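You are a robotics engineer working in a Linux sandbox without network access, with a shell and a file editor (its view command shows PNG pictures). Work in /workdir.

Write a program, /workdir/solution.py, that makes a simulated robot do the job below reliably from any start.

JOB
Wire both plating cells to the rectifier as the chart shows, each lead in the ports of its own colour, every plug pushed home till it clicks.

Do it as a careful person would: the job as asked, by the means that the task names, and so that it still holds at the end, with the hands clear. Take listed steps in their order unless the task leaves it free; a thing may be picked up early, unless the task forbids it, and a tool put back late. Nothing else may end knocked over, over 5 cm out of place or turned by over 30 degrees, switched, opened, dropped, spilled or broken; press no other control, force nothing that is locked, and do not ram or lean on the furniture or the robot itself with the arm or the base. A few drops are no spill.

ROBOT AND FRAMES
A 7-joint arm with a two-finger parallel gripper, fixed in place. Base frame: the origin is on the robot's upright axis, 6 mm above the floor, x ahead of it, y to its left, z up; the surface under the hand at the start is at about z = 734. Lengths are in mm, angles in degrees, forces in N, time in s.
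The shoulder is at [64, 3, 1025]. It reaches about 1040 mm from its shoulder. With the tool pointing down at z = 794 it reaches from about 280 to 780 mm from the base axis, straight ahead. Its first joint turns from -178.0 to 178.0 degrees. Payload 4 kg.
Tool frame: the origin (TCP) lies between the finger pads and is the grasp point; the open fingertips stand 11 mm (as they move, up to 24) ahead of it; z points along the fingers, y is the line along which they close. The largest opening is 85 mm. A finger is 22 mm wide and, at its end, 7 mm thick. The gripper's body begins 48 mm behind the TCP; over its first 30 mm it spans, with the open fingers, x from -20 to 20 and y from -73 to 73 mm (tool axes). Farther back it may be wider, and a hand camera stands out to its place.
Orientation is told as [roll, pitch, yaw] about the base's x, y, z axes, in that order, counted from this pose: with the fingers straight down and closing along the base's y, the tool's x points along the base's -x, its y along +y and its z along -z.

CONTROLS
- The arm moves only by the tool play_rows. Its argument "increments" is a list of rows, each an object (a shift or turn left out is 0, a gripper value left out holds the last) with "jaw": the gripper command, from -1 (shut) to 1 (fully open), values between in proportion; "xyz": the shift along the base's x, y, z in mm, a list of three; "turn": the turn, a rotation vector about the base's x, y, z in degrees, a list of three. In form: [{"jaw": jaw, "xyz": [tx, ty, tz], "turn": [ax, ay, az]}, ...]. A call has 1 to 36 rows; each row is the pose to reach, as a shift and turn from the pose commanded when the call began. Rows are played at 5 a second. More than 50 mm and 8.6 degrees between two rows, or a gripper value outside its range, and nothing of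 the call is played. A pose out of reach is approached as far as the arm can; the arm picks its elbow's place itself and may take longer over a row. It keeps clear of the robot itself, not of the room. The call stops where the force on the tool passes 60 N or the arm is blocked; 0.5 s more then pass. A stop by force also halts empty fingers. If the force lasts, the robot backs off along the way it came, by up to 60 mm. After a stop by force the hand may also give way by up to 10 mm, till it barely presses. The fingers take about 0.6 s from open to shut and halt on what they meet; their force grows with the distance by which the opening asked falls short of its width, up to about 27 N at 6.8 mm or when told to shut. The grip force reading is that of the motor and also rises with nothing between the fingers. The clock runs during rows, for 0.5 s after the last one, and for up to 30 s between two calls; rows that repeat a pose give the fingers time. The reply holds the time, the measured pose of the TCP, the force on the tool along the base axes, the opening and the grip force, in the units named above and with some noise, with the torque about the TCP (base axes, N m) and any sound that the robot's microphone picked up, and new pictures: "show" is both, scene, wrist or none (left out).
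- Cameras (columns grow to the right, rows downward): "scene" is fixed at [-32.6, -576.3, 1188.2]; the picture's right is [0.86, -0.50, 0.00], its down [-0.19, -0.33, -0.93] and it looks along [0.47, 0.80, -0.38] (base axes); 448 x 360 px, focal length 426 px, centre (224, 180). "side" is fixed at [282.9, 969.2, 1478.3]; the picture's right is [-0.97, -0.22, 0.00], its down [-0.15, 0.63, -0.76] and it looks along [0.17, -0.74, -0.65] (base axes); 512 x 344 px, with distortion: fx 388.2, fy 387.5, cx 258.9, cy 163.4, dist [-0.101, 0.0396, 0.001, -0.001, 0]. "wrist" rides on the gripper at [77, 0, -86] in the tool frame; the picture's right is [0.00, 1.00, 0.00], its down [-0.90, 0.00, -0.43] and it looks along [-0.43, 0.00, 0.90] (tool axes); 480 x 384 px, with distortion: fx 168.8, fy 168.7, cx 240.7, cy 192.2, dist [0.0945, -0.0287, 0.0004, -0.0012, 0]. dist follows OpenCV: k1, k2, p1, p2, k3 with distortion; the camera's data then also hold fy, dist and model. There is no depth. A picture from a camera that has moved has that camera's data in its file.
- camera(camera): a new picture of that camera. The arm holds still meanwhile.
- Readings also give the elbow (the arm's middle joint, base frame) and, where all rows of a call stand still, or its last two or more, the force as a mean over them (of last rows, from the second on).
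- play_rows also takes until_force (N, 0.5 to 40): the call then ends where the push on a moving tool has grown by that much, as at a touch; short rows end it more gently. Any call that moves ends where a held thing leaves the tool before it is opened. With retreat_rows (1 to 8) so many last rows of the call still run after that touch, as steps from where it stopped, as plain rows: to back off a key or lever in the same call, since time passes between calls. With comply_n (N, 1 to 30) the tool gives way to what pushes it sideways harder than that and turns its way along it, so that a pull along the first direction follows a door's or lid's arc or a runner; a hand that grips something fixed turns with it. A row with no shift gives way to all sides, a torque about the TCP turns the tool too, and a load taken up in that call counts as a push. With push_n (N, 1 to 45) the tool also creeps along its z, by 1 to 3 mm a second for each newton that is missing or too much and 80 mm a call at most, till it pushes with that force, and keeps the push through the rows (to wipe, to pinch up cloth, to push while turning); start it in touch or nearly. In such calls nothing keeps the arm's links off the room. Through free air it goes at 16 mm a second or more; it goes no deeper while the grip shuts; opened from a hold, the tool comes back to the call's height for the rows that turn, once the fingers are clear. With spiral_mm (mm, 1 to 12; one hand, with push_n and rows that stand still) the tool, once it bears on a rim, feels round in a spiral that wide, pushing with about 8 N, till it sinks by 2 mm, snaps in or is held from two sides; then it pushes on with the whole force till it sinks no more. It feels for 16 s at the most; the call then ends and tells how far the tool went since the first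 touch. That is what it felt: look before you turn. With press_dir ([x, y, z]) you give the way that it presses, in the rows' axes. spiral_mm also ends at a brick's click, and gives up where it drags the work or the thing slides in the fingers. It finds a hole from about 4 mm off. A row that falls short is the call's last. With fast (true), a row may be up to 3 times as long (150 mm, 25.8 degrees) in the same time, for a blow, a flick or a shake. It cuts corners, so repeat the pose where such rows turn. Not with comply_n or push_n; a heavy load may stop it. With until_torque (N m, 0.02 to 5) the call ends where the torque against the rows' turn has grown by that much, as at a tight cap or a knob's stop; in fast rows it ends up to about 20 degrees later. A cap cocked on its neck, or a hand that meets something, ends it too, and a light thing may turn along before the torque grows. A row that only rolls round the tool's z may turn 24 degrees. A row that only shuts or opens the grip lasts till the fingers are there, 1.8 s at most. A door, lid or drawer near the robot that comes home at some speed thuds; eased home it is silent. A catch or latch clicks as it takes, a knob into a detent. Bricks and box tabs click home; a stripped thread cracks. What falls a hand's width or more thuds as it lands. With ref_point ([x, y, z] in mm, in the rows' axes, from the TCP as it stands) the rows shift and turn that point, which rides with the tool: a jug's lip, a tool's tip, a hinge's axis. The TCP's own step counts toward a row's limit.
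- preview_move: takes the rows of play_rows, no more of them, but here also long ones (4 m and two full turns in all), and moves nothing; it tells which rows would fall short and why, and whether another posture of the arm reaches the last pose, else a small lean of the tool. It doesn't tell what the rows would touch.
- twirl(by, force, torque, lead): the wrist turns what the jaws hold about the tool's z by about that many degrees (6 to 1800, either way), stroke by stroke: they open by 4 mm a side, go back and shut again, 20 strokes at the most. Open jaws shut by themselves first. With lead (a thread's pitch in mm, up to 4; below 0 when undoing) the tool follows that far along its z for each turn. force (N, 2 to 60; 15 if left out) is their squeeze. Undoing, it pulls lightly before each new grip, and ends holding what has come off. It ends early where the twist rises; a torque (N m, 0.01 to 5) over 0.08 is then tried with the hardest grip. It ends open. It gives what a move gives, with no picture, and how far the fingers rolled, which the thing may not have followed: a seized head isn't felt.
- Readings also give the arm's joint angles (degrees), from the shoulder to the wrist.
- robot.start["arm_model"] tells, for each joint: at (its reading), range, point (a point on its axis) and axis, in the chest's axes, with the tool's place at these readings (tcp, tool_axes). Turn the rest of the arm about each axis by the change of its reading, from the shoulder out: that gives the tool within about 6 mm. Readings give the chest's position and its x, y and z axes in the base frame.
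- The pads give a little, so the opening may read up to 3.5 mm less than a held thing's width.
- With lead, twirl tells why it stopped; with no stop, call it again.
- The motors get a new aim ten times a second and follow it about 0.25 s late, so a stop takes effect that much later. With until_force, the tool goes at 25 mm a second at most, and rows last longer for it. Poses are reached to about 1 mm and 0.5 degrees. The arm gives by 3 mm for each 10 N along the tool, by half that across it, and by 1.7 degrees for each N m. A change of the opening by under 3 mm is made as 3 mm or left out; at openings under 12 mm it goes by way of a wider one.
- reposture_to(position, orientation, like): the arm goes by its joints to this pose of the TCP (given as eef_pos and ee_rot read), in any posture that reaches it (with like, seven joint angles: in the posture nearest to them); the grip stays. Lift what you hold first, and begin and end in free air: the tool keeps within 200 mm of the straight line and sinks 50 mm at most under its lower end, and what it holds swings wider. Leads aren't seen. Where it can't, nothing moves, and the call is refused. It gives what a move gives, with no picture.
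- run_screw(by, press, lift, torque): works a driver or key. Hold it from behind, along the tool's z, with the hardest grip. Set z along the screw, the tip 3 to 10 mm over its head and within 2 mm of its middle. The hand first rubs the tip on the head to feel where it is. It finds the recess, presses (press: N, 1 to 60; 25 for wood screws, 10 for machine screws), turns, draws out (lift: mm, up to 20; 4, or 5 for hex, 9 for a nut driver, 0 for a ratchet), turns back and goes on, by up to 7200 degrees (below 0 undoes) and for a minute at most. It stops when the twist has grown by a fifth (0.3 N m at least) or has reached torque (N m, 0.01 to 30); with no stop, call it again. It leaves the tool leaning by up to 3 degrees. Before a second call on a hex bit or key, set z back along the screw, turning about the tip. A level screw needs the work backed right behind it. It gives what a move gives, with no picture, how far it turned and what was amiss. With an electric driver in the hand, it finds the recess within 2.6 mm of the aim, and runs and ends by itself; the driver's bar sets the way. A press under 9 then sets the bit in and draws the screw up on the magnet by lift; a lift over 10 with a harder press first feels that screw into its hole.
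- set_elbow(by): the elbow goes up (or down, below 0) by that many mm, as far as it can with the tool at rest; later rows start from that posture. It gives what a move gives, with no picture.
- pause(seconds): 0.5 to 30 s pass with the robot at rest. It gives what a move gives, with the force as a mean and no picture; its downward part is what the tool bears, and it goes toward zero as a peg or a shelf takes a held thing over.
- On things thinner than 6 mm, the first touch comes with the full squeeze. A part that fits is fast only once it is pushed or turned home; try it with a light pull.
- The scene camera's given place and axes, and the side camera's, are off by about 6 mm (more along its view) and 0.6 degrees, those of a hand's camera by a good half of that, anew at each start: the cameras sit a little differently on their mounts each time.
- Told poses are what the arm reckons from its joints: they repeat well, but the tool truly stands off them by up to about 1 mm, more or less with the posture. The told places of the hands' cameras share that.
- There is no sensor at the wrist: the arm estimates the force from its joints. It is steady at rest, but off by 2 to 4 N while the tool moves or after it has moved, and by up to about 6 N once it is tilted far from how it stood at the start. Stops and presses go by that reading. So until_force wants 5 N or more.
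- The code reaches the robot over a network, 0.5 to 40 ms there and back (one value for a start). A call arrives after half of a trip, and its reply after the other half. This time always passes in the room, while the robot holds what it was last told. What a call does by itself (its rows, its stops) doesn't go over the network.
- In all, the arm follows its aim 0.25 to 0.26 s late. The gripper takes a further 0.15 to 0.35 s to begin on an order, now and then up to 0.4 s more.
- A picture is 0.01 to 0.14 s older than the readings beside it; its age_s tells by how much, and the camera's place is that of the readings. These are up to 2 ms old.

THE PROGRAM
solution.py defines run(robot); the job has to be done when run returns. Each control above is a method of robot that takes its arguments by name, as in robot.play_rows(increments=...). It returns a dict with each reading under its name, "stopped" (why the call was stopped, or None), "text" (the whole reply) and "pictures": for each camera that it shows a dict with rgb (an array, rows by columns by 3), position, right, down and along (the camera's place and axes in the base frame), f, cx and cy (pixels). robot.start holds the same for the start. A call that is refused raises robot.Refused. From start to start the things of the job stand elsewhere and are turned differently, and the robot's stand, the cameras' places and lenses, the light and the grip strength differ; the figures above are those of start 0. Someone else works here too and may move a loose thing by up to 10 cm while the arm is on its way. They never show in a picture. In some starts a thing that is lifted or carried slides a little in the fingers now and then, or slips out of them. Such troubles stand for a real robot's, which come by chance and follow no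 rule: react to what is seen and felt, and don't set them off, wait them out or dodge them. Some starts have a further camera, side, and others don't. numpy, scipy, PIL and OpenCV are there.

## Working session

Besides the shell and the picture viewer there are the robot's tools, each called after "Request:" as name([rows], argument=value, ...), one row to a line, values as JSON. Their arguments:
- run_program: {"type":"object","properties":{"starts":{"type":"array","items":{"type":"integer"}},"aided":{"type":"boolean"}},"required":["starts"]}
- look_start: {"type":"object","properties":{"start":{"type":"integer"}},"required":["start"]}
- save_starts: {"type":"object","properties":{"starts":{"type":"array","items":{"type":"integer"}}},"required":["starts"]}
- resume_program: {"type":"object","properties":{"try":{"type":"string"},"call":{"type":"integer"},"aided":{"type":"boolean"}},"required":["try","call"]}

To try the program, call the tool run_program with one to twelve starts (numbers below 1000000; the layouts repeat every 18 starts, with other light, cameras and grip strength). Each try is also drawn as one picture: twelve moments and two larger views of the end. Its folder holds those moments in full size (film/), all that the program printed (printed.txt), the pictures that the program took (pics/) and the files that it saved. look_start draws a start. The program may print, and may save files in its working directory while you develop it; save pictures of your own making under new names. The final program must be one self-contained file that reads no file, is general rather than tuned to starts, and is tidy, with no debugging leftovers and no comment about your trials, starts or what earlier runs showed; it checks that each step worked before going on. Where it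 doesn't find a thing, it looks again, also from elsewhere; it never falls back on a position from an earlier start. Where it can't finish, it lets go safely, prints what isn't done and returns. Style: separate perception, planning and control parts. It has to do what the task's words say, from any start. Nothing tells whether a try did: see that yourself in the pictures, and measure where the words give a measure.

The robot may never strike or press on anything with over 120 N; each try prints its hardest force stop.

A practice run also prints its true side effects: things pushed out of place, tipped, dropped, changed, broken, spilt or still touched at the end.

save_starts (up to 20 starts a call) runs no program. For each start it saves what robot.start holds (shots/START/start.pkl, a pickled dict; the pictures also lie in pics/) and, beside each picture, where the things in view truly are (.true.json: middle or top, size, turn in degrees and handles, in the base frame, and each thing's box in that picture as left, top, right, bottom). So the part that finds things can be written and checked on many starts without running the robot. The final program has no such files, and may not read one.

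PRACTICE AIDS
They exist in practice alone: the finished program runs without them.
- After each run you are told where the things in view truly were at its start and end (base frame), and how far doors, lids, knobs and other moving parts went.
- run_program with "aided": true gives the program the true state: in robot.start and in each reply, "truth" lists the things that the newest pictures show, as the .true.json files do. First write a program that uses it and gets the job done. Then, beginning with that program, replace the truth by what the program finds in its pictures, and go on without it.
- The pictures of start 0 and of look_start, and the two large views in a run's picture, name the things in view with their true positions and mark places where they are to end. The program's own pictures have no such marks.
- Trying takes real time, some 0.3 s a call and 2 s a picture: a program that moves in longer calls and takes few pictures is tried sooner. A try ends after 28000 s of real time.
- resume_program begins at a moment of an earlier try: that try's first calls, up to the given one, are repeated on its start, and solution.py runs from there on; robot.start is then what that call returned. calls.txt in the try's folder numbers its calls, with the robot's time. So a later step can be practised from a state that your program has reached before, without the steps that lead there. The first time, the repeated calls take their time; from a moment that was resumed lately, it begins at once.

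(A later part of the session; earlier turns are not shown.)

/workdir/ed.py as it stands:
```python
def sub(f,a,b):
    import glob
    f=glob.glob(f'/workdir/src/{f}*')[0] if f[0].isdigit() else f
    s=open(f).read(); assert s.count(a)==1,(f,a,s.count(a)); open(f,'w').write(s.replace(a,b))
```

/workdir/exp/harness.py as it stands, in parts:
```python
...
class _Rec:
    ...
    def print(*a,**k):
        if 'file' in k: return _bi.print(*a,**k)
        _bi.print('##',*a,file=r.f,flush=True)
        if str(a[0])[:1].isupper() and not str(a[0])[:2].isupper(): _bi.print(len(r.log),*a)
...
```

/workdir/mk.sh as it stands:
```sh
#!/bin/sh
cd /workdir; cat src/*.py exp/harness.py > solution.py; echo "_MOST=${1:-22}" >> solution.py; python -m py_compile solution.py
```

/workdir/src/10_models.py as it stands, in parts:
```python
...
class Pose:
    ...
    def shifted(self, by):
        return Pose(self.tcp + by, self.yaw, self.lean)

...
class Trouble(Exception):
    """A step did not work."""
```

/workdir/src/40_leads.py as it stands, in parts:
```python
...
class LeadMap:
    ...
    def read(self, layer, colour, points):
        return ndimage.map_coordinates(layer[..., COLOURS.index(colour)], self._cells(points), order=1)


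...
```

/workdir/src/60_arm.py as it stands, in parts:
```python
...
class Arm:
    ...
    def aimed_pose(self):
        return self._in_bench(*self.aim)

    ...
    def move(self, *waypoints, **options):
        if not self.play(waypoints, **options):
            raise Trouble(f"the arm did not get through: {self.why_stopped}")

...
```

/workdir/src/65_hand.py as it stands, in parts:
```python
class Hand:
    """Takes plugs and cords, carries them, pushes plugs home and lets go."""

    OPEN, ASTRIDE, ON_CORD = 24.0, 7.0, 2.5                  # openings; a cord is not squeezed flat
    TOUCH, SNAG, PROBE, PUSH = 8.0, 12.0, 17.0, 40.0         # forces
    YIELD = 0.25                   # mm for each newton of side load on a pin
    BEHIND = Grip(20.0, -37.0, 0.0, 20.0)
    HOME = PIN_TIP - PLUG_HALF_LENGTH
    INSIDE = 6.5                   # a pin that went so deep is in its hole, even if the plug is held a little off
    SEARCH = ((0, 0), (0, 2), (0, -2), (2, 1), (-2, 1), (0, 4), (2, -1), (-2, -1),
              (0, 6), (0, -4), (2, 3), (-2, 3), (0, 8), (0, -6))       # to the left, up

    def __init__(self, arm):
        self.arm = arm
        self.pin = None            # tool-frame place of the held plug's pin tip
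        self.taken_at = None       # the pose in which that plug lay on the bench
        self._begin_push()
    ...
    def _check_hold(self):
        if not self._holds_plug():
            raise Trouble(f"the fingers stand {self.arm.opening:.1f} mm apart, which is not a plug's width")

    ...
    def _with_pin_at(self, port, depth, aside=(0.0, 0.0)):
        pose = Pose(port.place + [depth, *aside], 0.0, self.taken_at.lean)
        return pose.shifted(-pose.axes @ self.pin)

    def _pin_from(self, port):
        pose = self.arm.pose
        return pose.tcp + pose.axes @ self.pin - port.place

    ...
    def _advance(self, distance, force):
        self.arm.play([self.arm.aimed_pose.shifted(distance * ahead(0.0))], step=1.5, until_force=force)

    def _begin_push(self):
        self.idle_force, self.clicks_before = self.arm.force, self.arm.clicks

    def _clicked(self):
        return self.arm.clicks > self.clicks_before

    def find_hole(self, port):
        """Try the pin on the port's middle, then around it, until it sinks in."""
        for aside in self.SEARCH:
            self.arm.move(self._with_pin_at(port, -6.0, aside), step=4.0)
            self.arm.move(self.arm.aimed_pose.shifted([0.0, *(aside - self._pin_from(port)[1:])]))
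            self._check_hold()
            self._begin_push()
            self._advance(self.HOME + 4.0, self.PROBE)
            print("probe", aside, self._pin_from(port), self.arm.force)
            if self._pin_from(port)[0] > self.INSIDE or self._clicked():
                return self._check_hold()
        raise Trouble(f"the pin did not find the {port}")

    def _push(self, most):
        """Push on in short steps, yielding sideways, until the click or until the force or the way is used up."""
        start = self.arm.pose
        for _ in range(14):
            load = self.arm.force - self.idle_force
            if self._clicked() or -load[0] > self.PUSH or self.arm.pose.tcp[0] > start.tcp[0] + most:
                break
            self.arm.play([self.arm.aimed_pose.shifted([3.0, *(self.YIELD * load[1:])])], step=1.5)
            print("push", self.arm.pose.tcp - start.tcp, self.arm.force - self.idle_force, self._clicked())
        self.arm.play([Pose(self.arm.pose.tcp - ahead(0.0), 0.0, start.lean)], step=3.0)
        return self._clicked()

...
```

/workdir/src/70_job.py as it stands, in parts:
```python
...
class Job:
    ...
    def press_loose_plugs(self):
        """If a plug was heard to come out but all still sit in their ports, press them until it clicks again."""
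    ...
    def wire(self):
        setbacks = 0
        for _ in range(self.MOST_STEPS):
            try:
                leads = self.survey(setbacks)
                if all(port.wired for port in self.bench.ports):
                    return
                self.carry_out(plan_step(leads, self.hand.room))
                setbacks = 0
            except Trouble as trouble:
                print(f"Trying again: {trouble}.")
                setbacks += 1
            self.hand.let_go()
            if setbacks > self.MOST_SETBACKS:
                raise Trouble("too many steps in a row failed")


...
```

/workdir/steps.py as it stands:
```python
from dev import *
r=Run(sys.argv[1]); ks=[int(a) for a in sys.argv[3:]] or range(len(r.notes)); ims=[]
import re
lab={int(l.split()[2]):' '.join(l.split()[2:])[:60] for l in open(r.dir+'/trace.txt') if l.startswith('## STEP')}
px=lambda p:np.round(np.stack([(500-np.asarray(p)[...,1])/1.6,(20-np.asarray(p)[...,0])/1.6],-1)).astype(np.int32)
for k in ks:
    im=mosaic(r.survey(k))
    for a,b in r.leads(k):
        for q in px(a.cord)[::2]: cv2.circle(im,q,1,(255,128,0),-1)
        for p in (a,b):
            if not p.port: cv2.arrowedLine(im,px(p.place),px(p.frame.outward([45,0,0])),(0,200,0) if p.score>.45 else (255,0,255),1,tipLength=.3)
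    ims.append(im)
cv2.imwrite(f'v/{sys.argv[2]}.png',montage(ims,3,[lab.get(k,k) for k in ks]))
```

Request:
run_program(starts=[15], aided=true)

```text
start 15: the program ran to its end; ended at 324 s after 171 calls; force stops 0; side effects: none; picture: runs/011_start15/film.png
truly, at the start (base frame, mm): black lead middle [406.0, 323.0, 750.0]; black plug middle [510.0, 387.0, 754.0], turned -78.0 degrees; black plug middle [527.0, 309.0, 754.0], turned -78.0 degrees; yellow lead middle [367.0, 266.0, 751.0]; yellow plug middle [489.0, 252.0, 754.0], turned -115.0 degrees; yellow plug middle [454.0, 181.0, 754.0], turned -116.0 degrees; red lead middle [371.0, 112.0, 750.0]; red plug middle [492.0, 130.0, 754.0], turned -101.0 degrees; red plug middle [477.0, 51.0, 754.0], turned -101.0 degrees; yellow lead middle [337.0, -32.0, 750.0]; yellow plug middle [451.0, 10.0, 754.0], turned -89.0 degrees; yellow plug middle [453.0, -70.0, 754.0], turned -89.0 degrees; black lead middle [299.0, -156.0, 750.0]; black plug middle [412.0, -111.0, 754.0], turned -87.0 degrees; black plug middle [416.0, -190.0, 754.0], turned -87.0 degrees; red lead middle [345.0, -269.0, 750.0]
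truly, at the end (base frame, mm): black lead middle [406.0, 323.0, 750.0]; black plug middle [510.0, 387.0, 754.0], turned -78.0 degrees; black plug middle [527.0, 309.0, 754.0], turned -78.0 degrees; yellow lead middle [504.0, 209.0, 758.0]; yellow plug middle [592.0, 281.0, 787.0], turned -98.0 degrees; yellow plug middle [635.0, 136.0, 754.0], turned -104.0 degrees; red lead middle [442.0, 197.0, 759.0]; red plug middle [585.0, 238.0, 787.0], turned -98.0 degrees; red plug middle [477.0, 51.0, 754.0], turned -142.0 degrees; yellow lead middle [487.0, -31.0, 760.0]; yellow plug middle [621.0, -96.0, 787.0], turned -98.0 degrees; yellow plug middle [465.0, -134.0, 754.0], turned -154.0 degrees; black lead middle [299.0, -156.0, 750.0]; black plug middle [412.0, -111.0, 754.0], turned -87.0 degrees; black plug middle [416.0, -190.0, 754.0], turned -87.0 degrees; red lead middle [345.0, -269.0, 750.0]
155 There is no plug in the yellow port of the zinc channel any more.
172 Not wired: black port of the zinc cell, black port of the nickel cell, red port of the nickel cell, yellow port of the nickel cell, red port of the zinc channel, black port of the zinc channel, yellow port of the zinc channel, black port of the nickel channel, red port of the nickel channel
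steps 4 real 306 cpu 67
```

```bash
cd /workdir && grep '^##' runs/011_start15/trace.txt | grep -v leads | cut -c1-130
```

```text
## bench 66 Frame(origin=array([648.1,  11.2, 746.6]), yaw=np.float64(-7.848050178168951)) [-1.8  2.3 -3.4 -0.2  0.   0.2]
## STEP 0 y(-194,218,-17)>260 g20/-4/1
## close 0.93 [-1.2  0.1  0. ] 0
## probe (0, 0) [ 9.2 -0.5  0.1] [-2.2 -3.7 -2. ]
## push [ 2.5  0.2 -0.8] [-1.4 -2.7 -0.3] False
## push [ 5.7 -0.6 -0.2] [-3.  -1.7  1.4] False
## push [ 6.  -0.6 -0.3] [-6.2 -2.7  1.3] False
## push [ 6.2 -0.7 -0.3] [-10.1  -2.6   2.2] False
## push [ 6.7 -0.5  0. ] [-13.6  -2.6   2.2] False
## push [ 6.8 -0.6  0.1] [-17.7  -2.2   2.9] False
## push [11.6 -0.8  0.6] [-15.1  -2.3   1.8] True
## STEP 1 r(-174,96,-2)>216L-230 g20/-4/1
## close 0.95 [-0.9  0.   0. ] 0
## probe (0, 0) [ 9.2 -0.5  0.1] [-8.2 -5.8  0. ]
## push [ 0.7  0.1 -0.1] [-11.3  -3.9   0.3] False
## push [1.6 0.  0. ] [-14.5  -3.2   2.1] False
## push [ 5.7 -0.2  0. ] [-13.4  -0.    2.4] True
## STEP 2 y(-215,141,-41)>110 g20/-4/1
## close 0.94 [-1.5 -0.2  0. ] -1
## probe (0, 0) [ 7.2 -0.  -1.3] [-11.9  -5.3   1.3]
## push [ 1.7 -0.2  0.3] [-15.5  -3.5   2.1] False
## push [ 3.4 -0.1  0.3] [-17.9  -3.3   2.3] False
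## push [ 6.7 -0.3  0.6] [-15.2  -0.7   2.2] True
## pull [13.8 -0.1 -0.9] [ 2.2 -4.6 -0.3] 0
## pull [13.8 -0.2 -1. ] [ 6.6 -3.6 -1.6] 0
## pull [13.7 -0.3 -0.8] [10.6 -2.6 -2.5] 0
## pull [13.2 -0.3 -0.6] [14.6 -1.6 -3.8] 0
## pull [12.7 -0.3 -0.7] [15.5 -2.  -3.8] 0
## pull [ 1.  -0.2 -1. ] [ 1.8 -5.6  2.6] 1
## There is no plug in the yellow port of the zinc channel any more.
## STEP 3 y(-199,-28,8)>-110 g12/-4/1
## close 0.94 [-1.   0.4  0. ] 0
## probe (0, 0) [ 8.6 -0.5  0.1] [-8.6 -2.6  3.1]
## push [ 0.9 -0.1  0. ] [-12.6  -1.2   4.8] False
## push [ 1.6 -0.2  0.2] [-16.1   0.7   3.1] False
## push [ 2.6 -0.   0.3] [-20.2  -0.5   3.3] False
## push [ 6.3 -0.1  0.3] [-17.   -2.3   3.7] True
## count 4 1
## Not wired: black port of the zinc cell, black port of the nickel cell, red port of the nickel cell, yellow port of the nickel c
```

```bash
cd /workdir && python - <<'E'
from ed import sub
s=open('src/65_hand.py').read()
a,b=s.index('    def find_hole('),s.index('    def _push(')
s=s[:a]+'''    def _try_pin(self, port, aside):
        """How deep the pin goes at that place beside the port's middle."""
        self.arm.move(self._with_pin_at(port, -6.0, aside), step=4.0)
        self.arm.move(self.arm.aimed_pose.shifted([0.0, *(aside - self._pin_from(port)[1:])]))
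        self._begin_push()
        self._advance(self.HOME + 4.0, self.PROBE)
        print("probe", aside, self._pin_from(port), self.arm.force)
        self._check_hold()
        return self._pin_from(port)[0]

    def find_hole(self, port):
        """Try the pin on the port's middle, then around it, until it sinks in."""
        depths = {}
        for aside in self.SEARCH:
            depths[aside] = self._try_pin(port, aside)
            if depths[aside] > min(self.INSIDE, min(depths.values()) + self.INSIDE) or self._clicked():
                return
            if depths[aside] < max(depths.values()) - self.INSIDE:
                self._try_pin(port, max(depths, key=depths.get))
                return
        raise Trouble(f"the pin did not find the {port}")

'''+s[b:]
s=s.replace('INSIDE = 6.5 ','INSIDE = 4.5 ')
open('src/65_hand.py','w').write(s)
sub('70','''                if all(port.wired for port in self.bench.ports):
                    return
''','''                if all(port.wired for port in self.bench.ports):
                    return self.press_loose_plugs()
''')
E
./mk.sh 24
```

```text
(no output)
```

Request:
run_program(starts=[18,20,22,23,24,25,26,27,28,29,30,32], aided=true)

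```text
start 18: the program ran to its end; ended at 1075 s after 551 calls; force stops 0; side effects: none; picture: runs/012_start18/film.png
truly, at the start (base frame, mm): black lead middle [263.0, 468.0, 743.0]; black plug middle [370.0, 526.0, 748.0], turned -80.0 degrees; black plug middle [383.0, 448.0, 748.0], turned -80.0 degrees; yellow lead middle [379.0, 481.0, 750.0]; yellow plug middle [492.0, 520.0, 748.0], turned -90.0 degrees; yellow plug middle [492.0, 440.0, 748.0], turned -90.0 degrees; red lead middle [449.0, 294.0, 744.0]; red plug middle [539.0, 377.0, 748.0], turned -67.0 degrees; red plug middle [570.0, 303.0, 748.0], turned -67.0 degrees; yellow lead middle [352.0, 288.0, 745.0]; yellow plug middle [474.0, 294.0, 748.0], turned -106.0 degrees; yellow plug middle [451.0, 217.0, 748.0], turned -106.0 degrees; black lead middle [442.0, 99.0, 744.0]; black plug middle [527.0, 187.0, 748.0], turned -63.0 degrees; black plug middle [563.0, 116.0, 748.0], turned -63.0 degrees; red lead middle [352.0, -153.0, 744.0]
truly, at the end (base frame, mm): black lead middle [493.0, 413.0, 771.0]; black plug middle [548.0, 543.0, 781.0], turned -90.0 degrees; black plug middle [628.0, 309.0, 781.0], turned -90.0 degrees; yellow lead middle [483.0, 406.0, 764.0]; yellow plug middle [547.0, 499.0, 781.0], turned -90.0 degrees; yellow plug middle [629.0, 349.0, 781.0], turned -90.0 degrees; red lead middle [489.0, 339.0, 760.0]; red plug middle [547.0, 455.0, 781.0], turned -89.0 degrees; red plug middle [629.0, 269.0, 781.0], turned -90.0 degrees; yellow lead middle [483.0, 93.0, 761.0]; yellow plug middle [629.0, 129.0, 781.0], turned -90.0 degrees; yellow plug middle [550.0, 23.0, 781.0], turned -90.0 degrees; black lead middle [496.0, 65.0, 765.0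]; black plug middle [628.0, 169.0, 781.0], turned -90.0 degrees; black plug middle [549.0, -65.0, 781.0], turned -90.0 degrees; red lead middle [496.0, 107.0, 761.0]
144 Trying again: the black plug is no longer where it was seen.
228 Trying again: the fingers came down on something.
302 Trying again: the black plug is no longer where it was seen.
552 All twelve plugs are home.
steps 18 real 1545 cpu 263

start 20: the program ran to its end; ended at 1145 s after 622 calls; force stops 0; side effects: none; picture: runs/012_start20/film.png
truly, at the start (base frame, mm): black lead middle [350.0, 510.0, 744.0]; black plug middle [467.0, 544.0, 748.0], turned -93.0 degrees; black plug middle [463.0, 464.0, 748.0], turned -93.0 degrees; yellow lead middle [378.0, 301.0, 744.0]; yellow plug middle [450.0, 399.0, 748.0], turned -56.0 degrees; yellow plug middle [495.0, 333.0, 748.0], turned -56.0 degrees; red lead middle [589.0, 172.0, 744.0]; red plug middle [579.0, 207.0, 748.0], turned -56.0 degrees; red plug middle [623.0, 141.0, 748.0], turned -56.0 degrees; yellow lead middle [425.0, 116.0, 744.0]; yellow plug middle [540.0, 158.0, 748.0], turned -89.0 degrees; yellow plug middle [541.0, 78.0, 748.0], turned -89.0 degrees; black lead middle [435.0, -42.0, 744.0]; black plug middle [543.0, 16.0, 748.0], turned -81.0 degrees; black plug middle [555.0, -63.0, 748.0], turned -81.0 degrees; red lead middle [445.0, -204.0, 744.0]
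truly, at the end (base frame, mm): black lead middle [515.0, 357.0, 766.0]; black plug middle [560.0, 491.0, 781.0], turned -86.0 degrees; black plug middle [656.0, 263.0, 781.0], turned -86.0 degrees; yellow lead middle [507.0, 347.0, 760.0]; yellow plug middle [563.0, 447.0, 781.0], turned -86.0 degrees; yellow plug middle [654.0, 303.0, 781.0], turned -86.0 degrees; red lead middle [607.0, 204.0, 768.0]; red plug middle [600.0, 187.0, 754.0], turned -150.0 degrees; red plug middle [660.0, 224.0, 780.0], turned -86.0 degrees; yellow lead middle [528.0, 45.0, 760.0]; yellow plug middle [670.0, 84.0, 781.0], turned -86.0 degrees; yellow plug middle [598.0, -28.0, 781.0], turned -86.0 degrees; black lead middle [544.0, 9.0, 760.0]; black plug middle [666.0, 124.0, 780.0], turned -86.0 degrees; black plug middle [605.0, -115.0, 781.0], turned -86.0 degrees; red lead middle [576.0, 53.0, 777.0]
438 Trying again: the fingers caught more than one thing.
487 Trying again: no lead was found for the empty ports.
503 Trying again: no lead was found for the empty ports.
519 Trying again: no lead was found for the empty ports.
535 Trying again: no lead was found for the empty ports.
557 Trying again: the lead could not be moved: stopped in row 7: the force on the tool changed by as much as was asked; the commanded pose now lies on the row's line, as far along as the tool got.
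575 Trying again: no lead was found for the empty ports.
591 Trying again: no lead was found for the empty ports.
607 Trying again: no lead was found for the empty ports.
623 Trying again: no lead was found for the empty ports.
623 Not wired: red port of the zinc cell
steps 24 real 1596 cpu 277

start 22: the program ran to its end; ended at 1332 s after 738 calls; force stops 0; side effects: none; picture: runs/012_start22/film.png
truly, at the start (base frame, mm): black lead middle [199.0, 438.0, 740.0]; black plug middle [307.0, 495.0, 748.0], turned -81.0 degrees; black plug middle [319.0, 416.0, 748.0], turned -81.0 degrees; yellow lead middle [460.0, 360.0, 744.0]; yellow plug middle [568.0, 416.0, 748.0], turned -82.0 degrees; yellow plug middle [580.0, 337.0, 748.0], turned -82.0 degrees; red lead middle [496.0, 286.0, 746.0]; red plug middle [598.0, 302.0, 748.0], turned -82.0 degrees; red plug middle [610.0, 223.0, 748.0], turned -82.0 degrees; yellow lead middle [409.0, 212.0, 744.0]; yellow plug middle [508.0, 283.0, 748.0], turned -73.0 degrees; yellow plug middle [531.0, 207.0, 748.0], turned -73.0 degrees; black lead middle [411.0, 65.0, 744.0]; black plug middle [525.0, 110.0, 748.0], turned -88.0 degrees; black plug middle [528.0, 30.0, 748.0], turned -88.0 degrees; red lead middle [427.0, -128.0, 744.0]
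truly, at the end (base frame, mm): black lead middle [466.0, 435.0, 762.0]; black plug middle [487.0, 574.0, 781.0], turned -76.0 degrees; black plug middle [618.0, 365.0, 781.0], turned -77.0 degrees; yellow lead middle [499.0, 406.0, 752.0]; yellow plug middle [613.0, 439.0, 748.0], turned -86.0 degrees; yellow plug middle [609.0, 404.0, 781.0], turned -77.0 degrees; red lead middle [474.0, 375.0, 757.0]; red plug middle [506.0, 489.0, 781.0], turned -77.0 degrees; red plug middle [627.0, 326.0, 781.0], turned -77.0 degrees; yellow lead middle [524.0, 125.0, 761.0]; yellow plug middle [659.0, 190.0, 781.0], turned -77.0 degrees; yellow plug middle [605.0, 68.0, 781.0], turned -77.0 degrees; black lead middle [544.0, 98.0, 761.0]; black plug middle [650.0, 228.0, 781.0], turned -77.0 degrees; black plug middle [625.0, -17.0, 781.0], turned -77.0 degrees; red lead middle [533.0, 139.0, 764.0]
533 Trying again: the fingers came down on something.
557 Trying again: the lead could not be moved: stopped in row 7: the held thing left the tool; the commanded pose is now the measured one.
579 Trying again: the fingers came down on something.
601 Trying again: the fingers came down on something.
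623 Trying again: the fingers came down on something.
645 Trying again: the fingers came down on something.
667 Trying again: the fingers came down on something.
737 Trying again: the fingers came down on something.
739 Not wired: yellow port of the zinc cell
steps 24 real 1870 cpu 285

start 23: the program ran to its end; ended at 946 s after 491 calls; force stops 0; side effects: none; picture: runs/012_start23/film.png
truly, at the start (base frame, mm): black lead middle [67.0, 562.0, 737.0]; black plug middle [86.0, 682.0, 741.0], turned -28.0 degrees; black plug middle [157.0, 644.0, 741.0], turned -28.0 degrees; yellow lead middle [206.0, 471.0, 738.0]; yellow plug middle [272.0, 572.0, 741.0], turned -52.0 degrees; yellow plug middle [322.0, 509.0, 741.0], turned -52.0 degrees; red lead middle [237.0, 441.0, 737.0]; red plug middle [306.0, 542.0, 741.0], turned -53.0 degrees; red plug middle [353.0, 477.0, 741.0], turned -53.0 degrees; yellow lead middle [320.0, 382.0, 739.0]; yellow plug middle [408.0, 470.0, 741.0], turned -71.0 degrees; yellow plug middle [434.0, 395.0, 741.0], turned -71.0 degrees; black lead middle [307.0, 256.0, 737.0]; black plug middle [363.0, 364.0, 741.0], turned -47.0 degrees; black plug middle [418.0, 306.0, 741.0], turned -47.0 degrees; red lead middle [429.0, 180.0, 737.0]
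truly, at the end (base frame, mm): black lead middle [249.0, 586.0, 761.0]; black plug middle [207.0, 722.0, 775.0], turned -50.0 degrees; black plug middle [418.0, 594.0, 774.0], turned -50.0 degrees; yellow lead middle [263.0, 567.0, 755.0]; yellow plug middle [235.0, 688.0, 774.0], turned -49.0 degrees; yellow plug middle [393.0, 625.0, 774.0], turned -50.0 degrees; red lead middle [279.0, 543.0, 752.0]; red plug middle [263.0, 654.0, 774.0], turned -50.0 degrees; red plug middle [444.0, 564.0, 774.0], turned -50.0 degrees; yellow lead middle [451.0, 328.0, 753.0]; yellow plug middle [534.0, 457.0, 774.0], turned -50.0 degrees; yellow plug middle [542.0, 324.0, 774.0], turned -50.0 degrees; black lead middle [473.0, 321.0, 761.0]; black plug middle [509.0, 487.0, 774.0], turned -50.0 degrees; black plug middle [598.0, 257.0, 774.0], turned -50.0 degrees; red lead middle [445.0, 353.0, 758.0]
492 All twelve plugs are home.
steps 15 real 1523 cpu 211

start 24: the program ran to its end; ended at 934 s after 484 calls; force stops 0; side effects: none; picture: runs/012_start24/film.png
truly, at the start (base frame, mm): black lead middle [360.0, 365.0, 750.0]; black plug middle [465.0, 427.0, 754.0], turned -79.0 degrees; black plug middle [481.0, 348.0, 754.0], turned -79.0 degrees; yellow lead middle [347.0, 247.0, 750.0]; yellow plug middle [461.0, 289.0, 754.0], turned -89.0 degrees; yellow plug middle [462.0, 209.0, 754.0], turned -89.0 degrees; red lead middle [383.0, 49.0, 751.0]; red plug middle [498.0, 88.0, 754.0], turned -89.0 degrees; red plug middle [498.0, 8.0, 754.0], turned -91.0 degrees; yellow lead middle [463.0, 35.0, 750.0]; yellow plug middle [582.0, 58.0, 754.0], turned -99.0 degrees; yellow plug middle [571.0, -21.0, 754.0], turned -98.0 degrees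; black lead middle [379.0, -51.0, 750.0]; black plug middle [499.0, -80.0, 754.0], turned -123.0 degrees; black plug middle [454.0, -146.0, 754.0], turned -124.0 degrees; red lead middle [446.0, -299.0, 750.0]
truly, at the end (base frame, mm): black lead middle [496.0, 239.0, 774.0]; black plug middle [554.0, 369.0, 787.0], turned -91.0 degrees; black plug middle [629.0, 133.0, 787.0], turned -91.0 degrees; yellow lead middle [487.0, 230.0, 767.0]; yellow plug middle [552.0, 325.0, 787.0], turned -91.0 degrees; yellow plug middle [630.0, 173.0, 787.0], turned -91.0 degrees; red lead middle [489.0, 172.0, 767.0]; red plug middle [552.0, 281.0, 787.0], turned -91.0 degrees; red plug middle [628.0, 93.0, 787.0], turned -91.0 degrees; yellow lead middle [481.0, -68.0, 767.0]; yellow plug middle [626.0, -47.0, 787.0], turned -91.0 degrees; yellow plug middle [543.0, -151.0, 787.0], turned -91.0 degrees; black lead middle [492.0, -106.0, 765.0]; black plug middle [627.0, -7.0, 787.0], turned -91.0 degrees; black plug middle [542.0, -239.0, 787.0], turned -92.0 degrees; red lead middle [527.0, -67.0, 781.0]
485 All twelve plugs are home.
steps 14 real 1381 cpu 190

start 25: the program ran to its end; ended at 1083 s after 558 calls; force stops 0; side effects: none; picture: runs/012_start25/film.png
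truly, at the start (base frame, mm): black lead middle [351.0, 410.0, 734.0]; black plug middle [471.0, 434.0, 738.0], turned -98.0 degrees; black plug middle [460.0, 355.0, 738.0], turned -98.0 degrees; yellow lead middle [329.0, 250.0, 734.0]; yellow plug middle [437.0, 306.0, 738.0], turned -82.0 degrees; yellow plug middle [449.0, 227.0, 738.0], turned -82.0 degrees; red lead middle [440.0, 200.0, 734.0]; red plug middle [565.0, 235.0, 738.0], turned -115.0 degrees; red plug middle [531.0, 163.0, 738.0], turned -115.0 degrees; yellow lead middle [414.0, -13.0, 734.0]; yellow plug middle [511.0, 60.0, 738.0], turned -72.0 degrees; yellow plug middle [536.0, -16.0, 738.0], turned -72.0 degrees; black lead middle [383.0, -180.0, 734.0]; black plug middle [450.0, -78.0, 738.0], turned -53.0 degrees; black plug middle [499.0, -141.0, 738.0], turned -52.0 degrees; red lead middle [445.0, -329.0, 734.0]
truly, at the end (base frame, mm): black lead middle [507.0, 258.0, 753.0]; black plug middle [552.0, 393.0, 771.0], turned -86.0 degrees; black plug middle [646.0, 164.0, 771.0], turned -87.0 degrees; yellow lead middle [495.0, 252.0, 752.0]; yellow plug middle [554.0, 349.0, 771.0], turned -86.0 degrees; yellow plug middle [643.0, 204.0, 771.0], turned -87.0 degrees; red lead middle [516.0, 174.0, 750.0]; red plug middle [557.0, 305.0, 771.0], turned -86.0 degrees; red plug middle [647.0, 124.0, 771.0], turned -87.0 degrees; yellow lead middle [524.0, -70.0, 760.0]; yellow plug middle [655.0, -15.0, 771.0], turned -87.0 degrees; yellow plug middle [583.0, -126.0, 771.0], turned -87.0 degrees; black lead middle [527.0, -83.0, 755.0]; black plug middle [654.0, 25.0, 771.0], turned -86.0 degrees; black plug middle [587.0, -214.0, 771.0], turned -87.0 degrees; red lead middle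 [521.0, -46.0, 763.0]
147 Trying again: the lead could not be moved: out of reach.
559 All twelve plugs are home.
steps 15 real 1644 cpu 221

start 26: the program ran to its end; ended at 891 s after 471 calls; force stops 0; side effects: none; picture: runs/012_start26/film.png
truly, at the start (base frame, mm): black lead middle [395.0, 387.0, 751.0]; black plug middle [516.0, 403.0, 755.0], turned -102.0 degrees; black plug middle [499.0, 324.0, 755.0], turned -102.0 degrees; yellow lead middle [295.0, 292.0, 751.0]; yellow plug middle [417.0, 298.0, 755.0], turned -106.0 degrees; yellow plug middle [395.0, 221.0, 755.0], turned -106.0 degrees; red lead middle [448.0, 137.0, 754.0]; red plug middle [570.0, 145.0, 755.0], turned -108.0 degrees; red plug middle [545.0, 69.0, 755.0], turned -108.0 degrees; yellow lead middle [341.0, 139.0, 751.0]; yellow plug middle [458.0, 174.0, 755.0], turned -93.0 degrees; yellow plug middle [454.0, 94.0, 755.0], turned -93.0 degrees; black lead middle [381.0, -40.0, 752.0]; black plug middle [499.0, -6.0, 755.0], turned -94.0 degrees; black plug middle [493.0, -86.0, 755.0], turned -94.0 degrees; red lead middle [288.0, -58.0, 751.0]
truly, at the end (base frame, mm): black lead middle [493.0, 310.0, 767.0]; black plug middle [552.0, 437.0, 787.0], turned -92.0 degrees; black plug middle [621.0, 200.0, 788.0], turned -93.0 degrees; yellow lead middle [482.0, 302.0, 768.0]; yellow plug middle [550.0, 393.0, 787.0], turned -92.0 degrees; yellow plug middle [624.0, 240.0, 787.0], turned -93.0 degrees; red lead middle [484.0, 240.0, 767.0]; red plug middle [548.0, 349.0, 787.0], turned -92.0 degrees; red plug middle [620.0, 160.0, 788.0], turned -93.0 degrees; yellow lead middle [467.0, -4.0, 768.0]; yellow plug middle [614.0, 20.0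, 788.0], turned -93.0 degrees; yellow plug middle [530.0, -82.0, 788.0], turned -93.0 degrees; black lead middle [478.0, -38.0, 768.0]; black plug middle [615.0, 60.0, 787.0], turned -92.0 degrees; black plug middle [526.0, -170.0, 788.0], turned -92.0 degrees; red lead middle [480.0, 5.0, 767.0]
472 All twelve plugs are home.
steps 14 real 1414 cpu 214

start 27: the program ran to its end; ended at 984 s after 517 calls; force stops 0; side effects: none; picture: runs/012_start27/film.png
truly, at the start (base frame, mm): black lead middle [75.0, 577.0, 753.0]; black plug middle [179.0, 641.0, 757.0], turned -78.0 degrees; black plug middle [196.0, 563.0, 757.0], turned -78.0 degrees; yellow lead middle [262.0, 407.0, 753.0]; yellow plug middle [348.0, 493.0, 757.0], turned -65.0 degrees; yellow plug middle [383.0, 420.0, 757.0], turned -65.0 degrees; red lead middle [382.0, 300.0, 753.0]; red plug middle [446.0, 403.0, 757.0], turned -51.0 degrees; red plug middle [497.0, 341.0, 757.0], turned -51.0 degrees; yellow lead middle [275.0, 193.0, 753.0]; yellow plug middle [342.0, 296.0, 757.0], turned -51.0 degrees; yellow plug middle [389.0, 232.0, 757.0], turned -47.0 degrees; black lead middle [352.0, 146.0, 754.0]; black plug middle [448.0, 219.0, 757.0], turned -74.0 degrees; black plug middle [476.0, 144.0, 757.0], turned -72.0 degrees; red lead middle [496.0, -43.0, 753.0]
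truly, at the end (base frame, mm): black lead middle [291.0, 486.0, 776.0]; black plug middle [270.0, 627.0, 789.0], turned -59.0 degrees; black plug middle [460.0, 467.0, 790.0], turned -59.0 degrees; yellow lead middle [288.0, 474.0, 769.0]; yellow plug middle [293.0, 589.0, 790.0], turned -59.0 degrees; yellow plug middle [439.0, 502.0, 790.0], turned -59.0 degrees; red lead middle [323.0, 423.0, 769.0]; red plug middle [316.0, 551.0, 790.0], turned -58.0 degrees; red plug middle [480.0, 433.0, 790.0], turned -59.0 degrees; yellow lead middle [445.0, 227.0, 769.0]; yellow plug middle [552.0, 313.0, 790.0], turned -59.0 degrees; yellow plug middle [539.0, 181.0, 790.0], turned -59.0 degrees; black lead middle [469.0, 193.0, 776.0]; black plug middle [532.0, 347.0, 790.0], turned -59.0 degrees; black plug middle [584.0, 106.0, 790.0], turned -59.0 degrees; red lead middle [484.0, 243.0, 783.0]
518 All twelve plugs are home.
steps 14 real 1552 cpu 205

start 28: the program ran to its end; ended at 773 s after 414 calls; force stops 0; side effects: none; picture: runs/012_start28/film.png
truly, at the start (base frame, mm): black lead middle [122.0, 603.0, 747.0]; black plug middle [149.0, 720.0, 751.0], turned -31.0 degrees; black plug middle [217.0, 682.0, 751.0], turned -37.0 degrees; yellow lead middle [154.0, 551.0, 750.0]; yellow plug middle [247.0, 621.0, 751.0], turned -75.0 degrees; yellow plug middle [279.0, 557.0, 751.0], turned -71.0 degrees; red lead middle [223.0, 495.0, 747.0]; red plug middle [339.0, 534.0, 751.0], turned -91.0 degrees; red plug middle [338.0, 454.0, 751.0], turned -90.0 degrees; yellow lead middle [358.0, 404.0, 747.0]; yellow plug middle [474.0, 444.0, 751.0], turned -91.0 degrees; yellow plug middle [472.0, 364.0, 751.0], turned -91.0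 degrees; black lead middle [397.0, 171.0, 748.0]; black plug middle [457.0, 282.0, 751.0], turned -43.0 degrees; black plug middle [506.0, 217.0, 751.0], turned -47.0 degrees; red lead middle [475.0, 134.0, 747.0]
truly, at the end (base frame, mm): black lead middle [301.0, 568.0, 768.0]; black plug middle [266.0, 705.0, 784.0], turned -54.0 degrees; black plug middle [470.0, 565.0, 784.0], turned -54.0 degrees; yellow lead middle [296.0, 556.0, 767.0]; yellow plug middle [293.0, 670.0, 784.0], turned -54.0 degrees; yellow plug middle [446.0, 597.0, 784.0], turned -54.0 degrees; red lead middle [335.0, 510.0, 763.0]; red plug middle [319.0, 635.0, 784.0], turned -53.0 degrees; red plug middle [493.0, 532.0, 784.0], turned -54.0 degrees; yellow lead middle [482.0, 316.0, 777.0]; yellow plug middle [574.0, 286.0, 784.0], turned -54.0 degrees; yellow plug middle [576.0, 419.0, 784.0], turned 120.0 degrees; black lead middle [507.0, 290.0, 764.0]; black plug middle [553.0, 452.0, 784.0], turned -54.0 degrees; black plug middle [627.0, 216.0, 784.0], turned -54.0 degrees; red lead middle [480.0, 324.0, 764.0]
415 All twelve plugs are home.
steps 12 real 1175 cpu 161

start 29: the program ran to its end; ended at 842 s after 445 calls; force stops 0; side effects: none; picture: runs/012_start29/film.png
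truly, at the start (base frame, mm): black lead middle [141.0, 567.0, 737.0]; black plug middle [224.0, 655.0, 741.0], turned -63.0 degrees; black plug middle [261.0, 584.0, 741.0], turned -63.0 degrees; yellow lead middle [193.0, 437.0, 738.0]; yellow plug middle [271.0, 531.0, 741.0], turned -59.0 degrees; yellow plug middle [312.0, 462.0, 741.0], turned -59.0 degrees; red lead middle [298.0, 475.0, 737.0]; red plug middle [352.0, 585.0, 741.0], turned -46.0 degrees; red plug middle [409.0, 527.0, 741.0], turned -46.0 degrees; yellow lead middle [337.0, 356.0, 737.0]; yellow plug middle [390.0, 465.0, 741.0], turned -45.0 degrees; yellow plug middle [447.0, 409.0, 741.0], turned -45.0 degrees; black lead middle [337.0, 213.0, 737.0]; black plug middle [439.0, 280.0, 741.0], turned -76.0 degrees; black plug middle [459.0, 203.0, 741.0], turned -76.0 degrees; red lead middle [482.0, 61.0, 737.0]
truly, at the end (base frame, mm): black lead middle [273.0, 573.0, 756.0]; black plug middle [233.0, 709.0, 774.0], turned -51.0 degrees; black plug middle [441.0, 577.0, 774.0], turned -52.0 degrees; yellow lead middle [267.0, 563.0, 755.0]; yellow plug middle [260.0, 675.0, 774.0], turned -51.0 degrees; yellow plug middle [416.0, 608.0, 774.0], turned -52.0 degrees; red lead middle [308.0, 520.0, 752.0]; red plug middle [288.0, 641.0, 774.0], turned -51.0 degrees; red plug middle [466.0, 546.0, 774.0], turned -52.0 degrees; yellow lead middle [457.0, 324.0, 754.0]; yellow plug middle [554.0, 436.0, 774.0], turned -51.0 degrees; yellow plug middle [557.0, 303.0, 774.0], turned -51.0 degrees; black lead middle [490.0, 303.0, 754.0]; black plug middle [529.0, 467.0, 774.0], turned -51.0 degrees; black plug middle [613.0, 235.0, 774.0], turned -52.0 degrees; red lead middle [463.0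, 336.0, 754.0]
446 All twelve plugs are home.
steps 13 real 1290 cpu 181

start 30: the program ran to its end; ended at 969 s after 506 calls; force stops 0; side effects: none; picture: runs/012_start30/film.png
truly, at the start (base frame, mm): black lead middle [418.0, 555.0, 751.0]; black plug middle [528.0, 607.0, 755.0], turned -84.0 degrees; black plug middle [536.0, 527.0, 755.0], turned -84.0 degrees; yellow lead middle [248.0, 188.0, 751.0]; yellow plug middle [335.0, 274.0, 755.0], turned -65.0 degrees; yellow plug middle [370.0, 201.0, 755.0], turned -65.0 degrees; red lead middle [390.0, 231.0, 753.0]; red plug middle [498.0, 291.0, 755.0], turned -82.0 degrees; red plug middle [508.0, 212.0, 755.0], turned -82.0 degrees; yellow lead middle [443.0, 106.0, 751.0]; yellow plug middle [564.0, 119.0, 755.0], turned -103.0 degrees; yellow plug middle [546.0, 41.0, 755.0], turned -103.0 degrees; black lead middle [395.0, -63.0, 751.0]; black plug middle [509.0, -20.0, 755.0], turned -89.0 degrees; black plug middle [511.0, -100.0, 755.0], turned -89.0 degrees; red lead middle [378.0, -247.0, 751.0]
truly, at the end (base frame, mm): black lead middle [484.0, 311.0, 781.0]; black plug middle [486.0, 440.0, 788.0], turned -82.0 degrees; black plug middle [592.0, 217.0, 788.0], turned -83.0 degrees; yellow lead middle [439.0, 299.0, 770.0]; yellow plug middle [492.0, 396.0, 788.0], turned -83.0 degrees; yellow plug middle [588.0, 257.0, 788.0], turned -83.0 degrees; red lead middle [450.0, 234.0, 768.0]; red plug middle [497.0, 353.0, 788.0], turned -83.0 degrees; red plug middle [598.0, 177.0, 788.0], turned -84.0 degrees; yellow lead middle [473.0, -6.0, 767.0]; yellow plug middle [614.0, 38.0, 788.0], turned -83.0 degrees; yellow plug middle [547.0, -76.0,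 788.0], turned -83.0 degrees; black lead middle [489.0, -41.0, 769.0]; black plug middle [609.0, 78.0, 788.0], turned -83.0 degrees; black plug middle [557.0, -164.0, 788.0], turned -84.0 degrees; red lead middle [482.0, 0.0, 772.0]
243 Trying again: the lead could not be moved: out of reach.
507 All twelve plugs are home.
steps 15 real 1434 cpu 209

start 32: the program ran to its end; ended at 854 s after 453 calls; force stops 0; side effects: none; picture: runs/012_start32/film.png
truly, at the start (base frame, mm): black lead middle [368.0, 402.0, 739.0]; black plug middle [466.0, 474.0, 743.0], turned -73.0 degrees; black plug middle [490.0, 398.0, 743.0], turned -73.0 degrees; yellow lead middle [367.0, 303.0, 739.0]; yellow plug middle [478.0, 353.0, 743.0], turned -85.0 degrees; yellow plug middle [485.0, 273.0, 743.0], turned -85.0 degrees; red lead middle [453.0, 136.0, 742.0]; red plug middle [543.0, 144.0, 743.0], turned -76.0 degrees; red plug middle [562.0, 67.0, 743.0], turned -76.0 degrees; yellow lead middle [318.0, 56.0, 739.0]; yellow plug middle [423.0, 117.0, 743.0], turned -79.0 degrees; yellow plug middle [438.0, 38.0, 743.0], turned -79.0 degrees; black lead middle [360.0, -36.0, 739.0]; black plug middle [476.0, 2.0, 743.0], turned -91.0 degrees; black plug middle [475.0, -78.0, 743.0], turned -91.0 degrees; red lead middle [370.0, -265.0, 739.0]
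truly, at the end (base frame, mm): black lead middle [479.0, 302.0, 760.0]; black plug middle [529.0, 434.0, 776.0], turned -87.0 degrees; black plug middle [617.0, 204.0, 776.0], turned -88.0 degrees; yellow lead middle [472.0, 291.0, 755.0]; yellow plug middle [531.0, 390.0, 776.0], turned -88.0 degrees; yellow plug middle [616.0, 244.0, 776.0], turned -88.0 degrees; red lead middle [479.0, 255.0, 760.0]; red plug middle [532.0, 346.0, 776.0], turned -87.0 degrees; red plug middle [619.0, 164.0, 777.0], turned -88.0 degrees; yellow lead middle [481.0, -10.0, 757.0]; yellow plug middle [625.0, 24.0, 776.0], turned -88.0 degrees; yellow plug middle [549.0, -85.0, 776.0], turned -88.0 degrees; black lead middle [494.0, -45.0, 756.0]; black plug middle [623.0, 64.0, 776.0], turned -87.0 degrees; black plug middle [553.0, -173.0, 776.0], turned -88.0 degrees; red lead middle [535.0, 8.0, 770.0]
454 All twelve plugs are home.
steps 13 real 1361 cpu 189
```

```bash
cd /workdir; cat > st.sh <<'E'
#!/bin/sh
grep -E "^## (STEP|Trying|There|Laying|The )" /workdir/runs/$1/trace.txt | sed 's/^## STEP //; s/^## Trying again: /!! /' | cut -c1-62 | tr '\n' '|'; echo
E
chmod +x st.sh; ./st.sh 012_start22; ./st.sh 012_start20; python steps.py 012_start22 a 0 2 4 6 8 10 12 14 16
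```

```text
0 y(-61,53,-4)>110L-310 g20/-4/1|1 b(-298,190,-5)>70 g20/-4/1|2 b(-269,278,102)>304 g20/-4/1|3 b(-181,-232,-10)>-304 g20/-4/1|4 r(-60,13,-8)>216 g20/-4/1|5 y(-139,-64,3)>-216L-230 g20/-4/1|6 r(-79,-42,-12)>30 g20/-4/1|7 SHIFT y(-114,67,61)k2(-141,19)>(-176,-40,+0) g0/0/0|8 b(-163,-154,25)>-70 g20/-4/1|9 r(-209,-306,10)>-30L-230 g20/-4/1|10 r(-219,-284,-83)>-260 g20/-4/1|11 y(-143,16,57)>-110D g12/-4/1|12 SHIFT y(-66,131,-53)k6(-171,206)>(-159,244,+0) g0/0/0|13 SHIFT y(-64,157,-58)k6(-159,242)>(-179,208,+0) g0/0/0|14 SHIFT y(-58,159,-37)k6(-180,209)>(-153,238,+0) g0/0/0|!! the fingers came down on something.|15 SHIFT y(-56,159,-35)k6(-178,207)>(-152,237,+0) g0/0/0|!! the lead could not be moved: stopped in row 7: the held thi|16 SHIFT y(-49,160,-28)k4(-151,198)>(-105,146,+0) g38/0/0|!! the fingers came down on something.|17 SHIFT y(-50,160,-29)k4(-142,195)>(-146,155,+0) g12/0/0|!! the fingers came down on something.|18 SHIFT y(-48,158,-28)k4(-151,195)>(-104,143,+0) g38/0/0|!! the fingers came down on something.|19 SHIFT y(-50,160,-26)k4(-143,193)>(-130,155,+0) g12/0/0|!! the fingers came down on something.|20 SHIFT y(-51,159,-27)k4(-143,193)>(-148,153,+0) g12/0/0|!! the fingers came down on something.|21 SHIFT y(-48,158,-26)k4(-146,191)>(-120,162,+0) g25/0/0|22 SHIFT y(-17,147,-9)k6(-154,175)>(-141,137,+0) g12/0/0|23 SHIFT y(-11,146,-7)k8(-176,169)>(-139,152,+0) g0/0/0|!! the fingers came down on something.|
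0 r(-56,-50,30)>30L-310D g20/-4/1|1 b(-141,-247,5)>-304 g20/-4/1|2 y(-212,218,30)>260 g20/-4/1|3 y(-165,148,-17)>110 g20/-4/1|4 y(-147,-111,-6)>-216L-230 g20/-4/1|5 b(-146,-166,18)>-70 g20/-4/1|6 b(-194,286,-7)>70 g20/-4/1|7 b(-178,334,81)>304 g20/-4/1|8 SHIFT r(-163,-2,-137)k0(-155,4)>(-85,4,+0) g0/10/1|9 SHIFT r(-95,-3,-144)k0(-98,-5)>(-137,2,-40) g0/-4/1|10 SHIFT r(-82,-34,-163)k0(-79,-33)>(-83,6,+110) g0/3/1|11 y(-154,-57,34)>-110 g20/-4/1|12 r(-148,-426,-3)>-260L-230 g20/-4/1|13 SHIFT r(-75,0,-61)k0(-81,10)>(-138,-30,+0) g38/4/1|!! the fingers caught more than one thing.|14 r(-185,-326,-87)>-30 g20/-4/1|!! no lead was found for the empty ports.|!! no lead was found for the empty ports.|!! no lead was found for the empty ports.|!! no lead was found for the empty ports.|19 SHIFT r(-134,-280,-80)k10(-83,-80)>(-136,10,+0) g0/0/0|!! the lead could not be moved: stopped in row 7: the force on|!! no lead was found for the empty ports.|!! no lead was found for the empty ports.|!! no lead was found for the empty ports.|!! no lead was found for the empty ports.|
```

View /workdir/v/a.png

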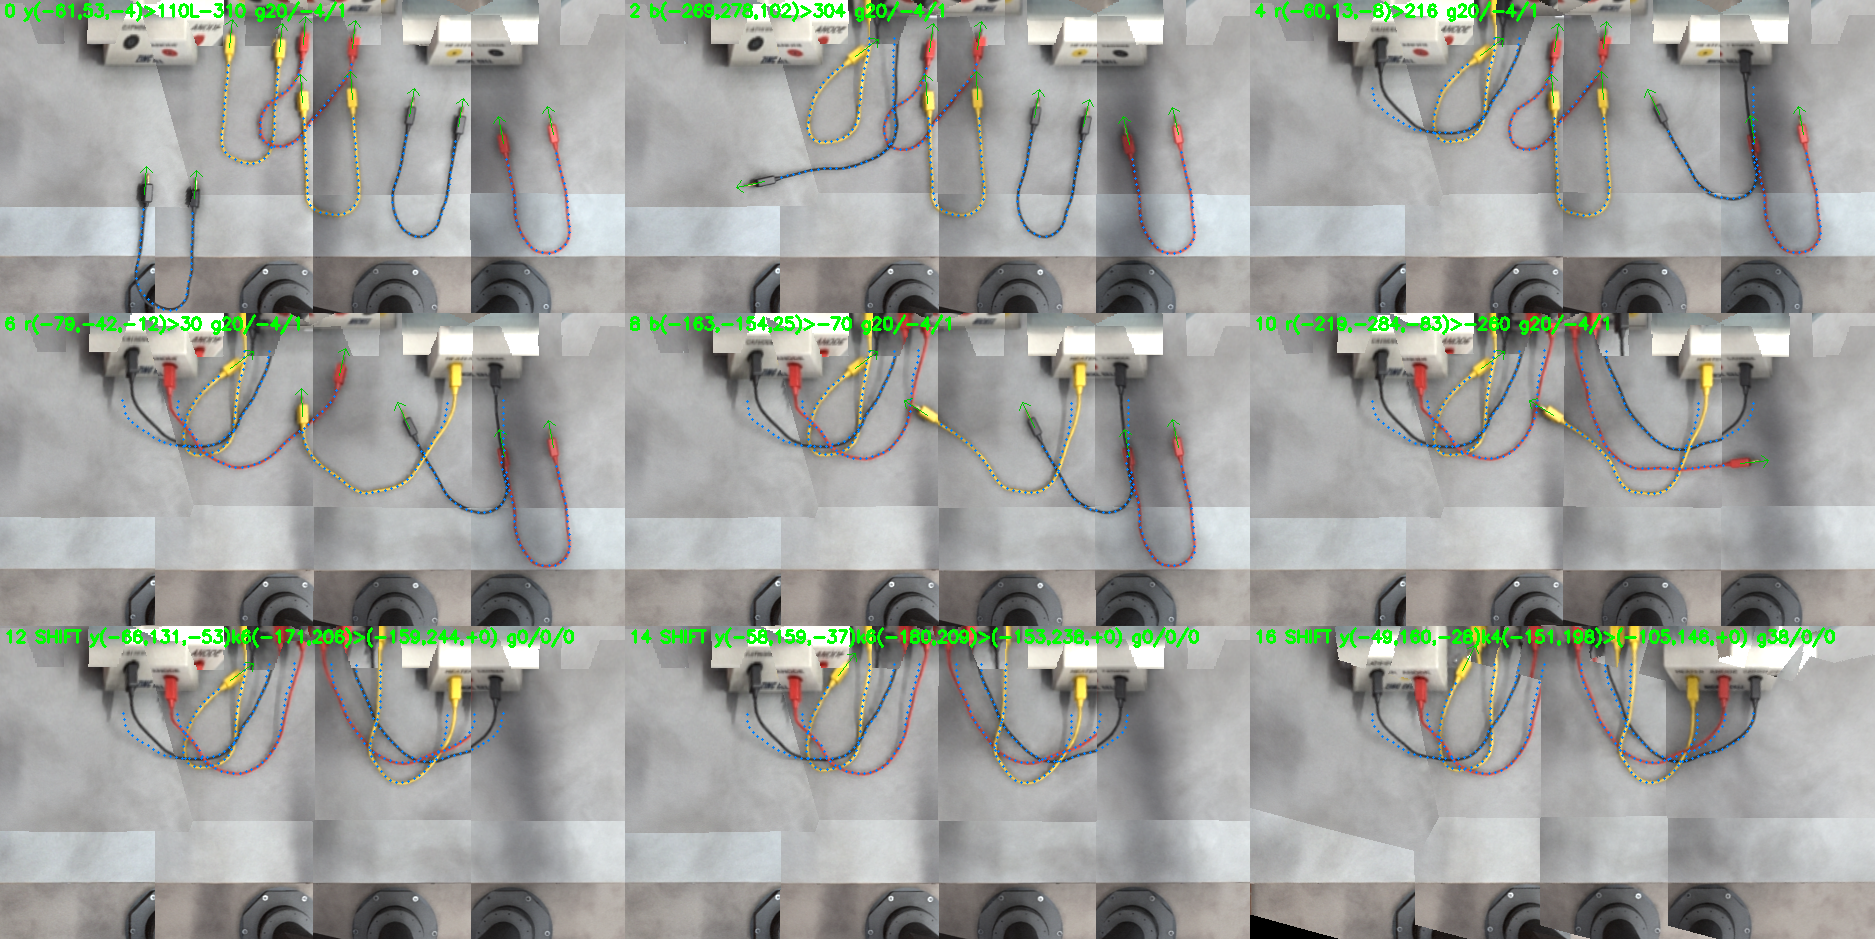

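```bash
cd /workdir && python steps.py 012_start20 a 0 1 8 9 10 11 13 14 15
```

```text
(no output)
```

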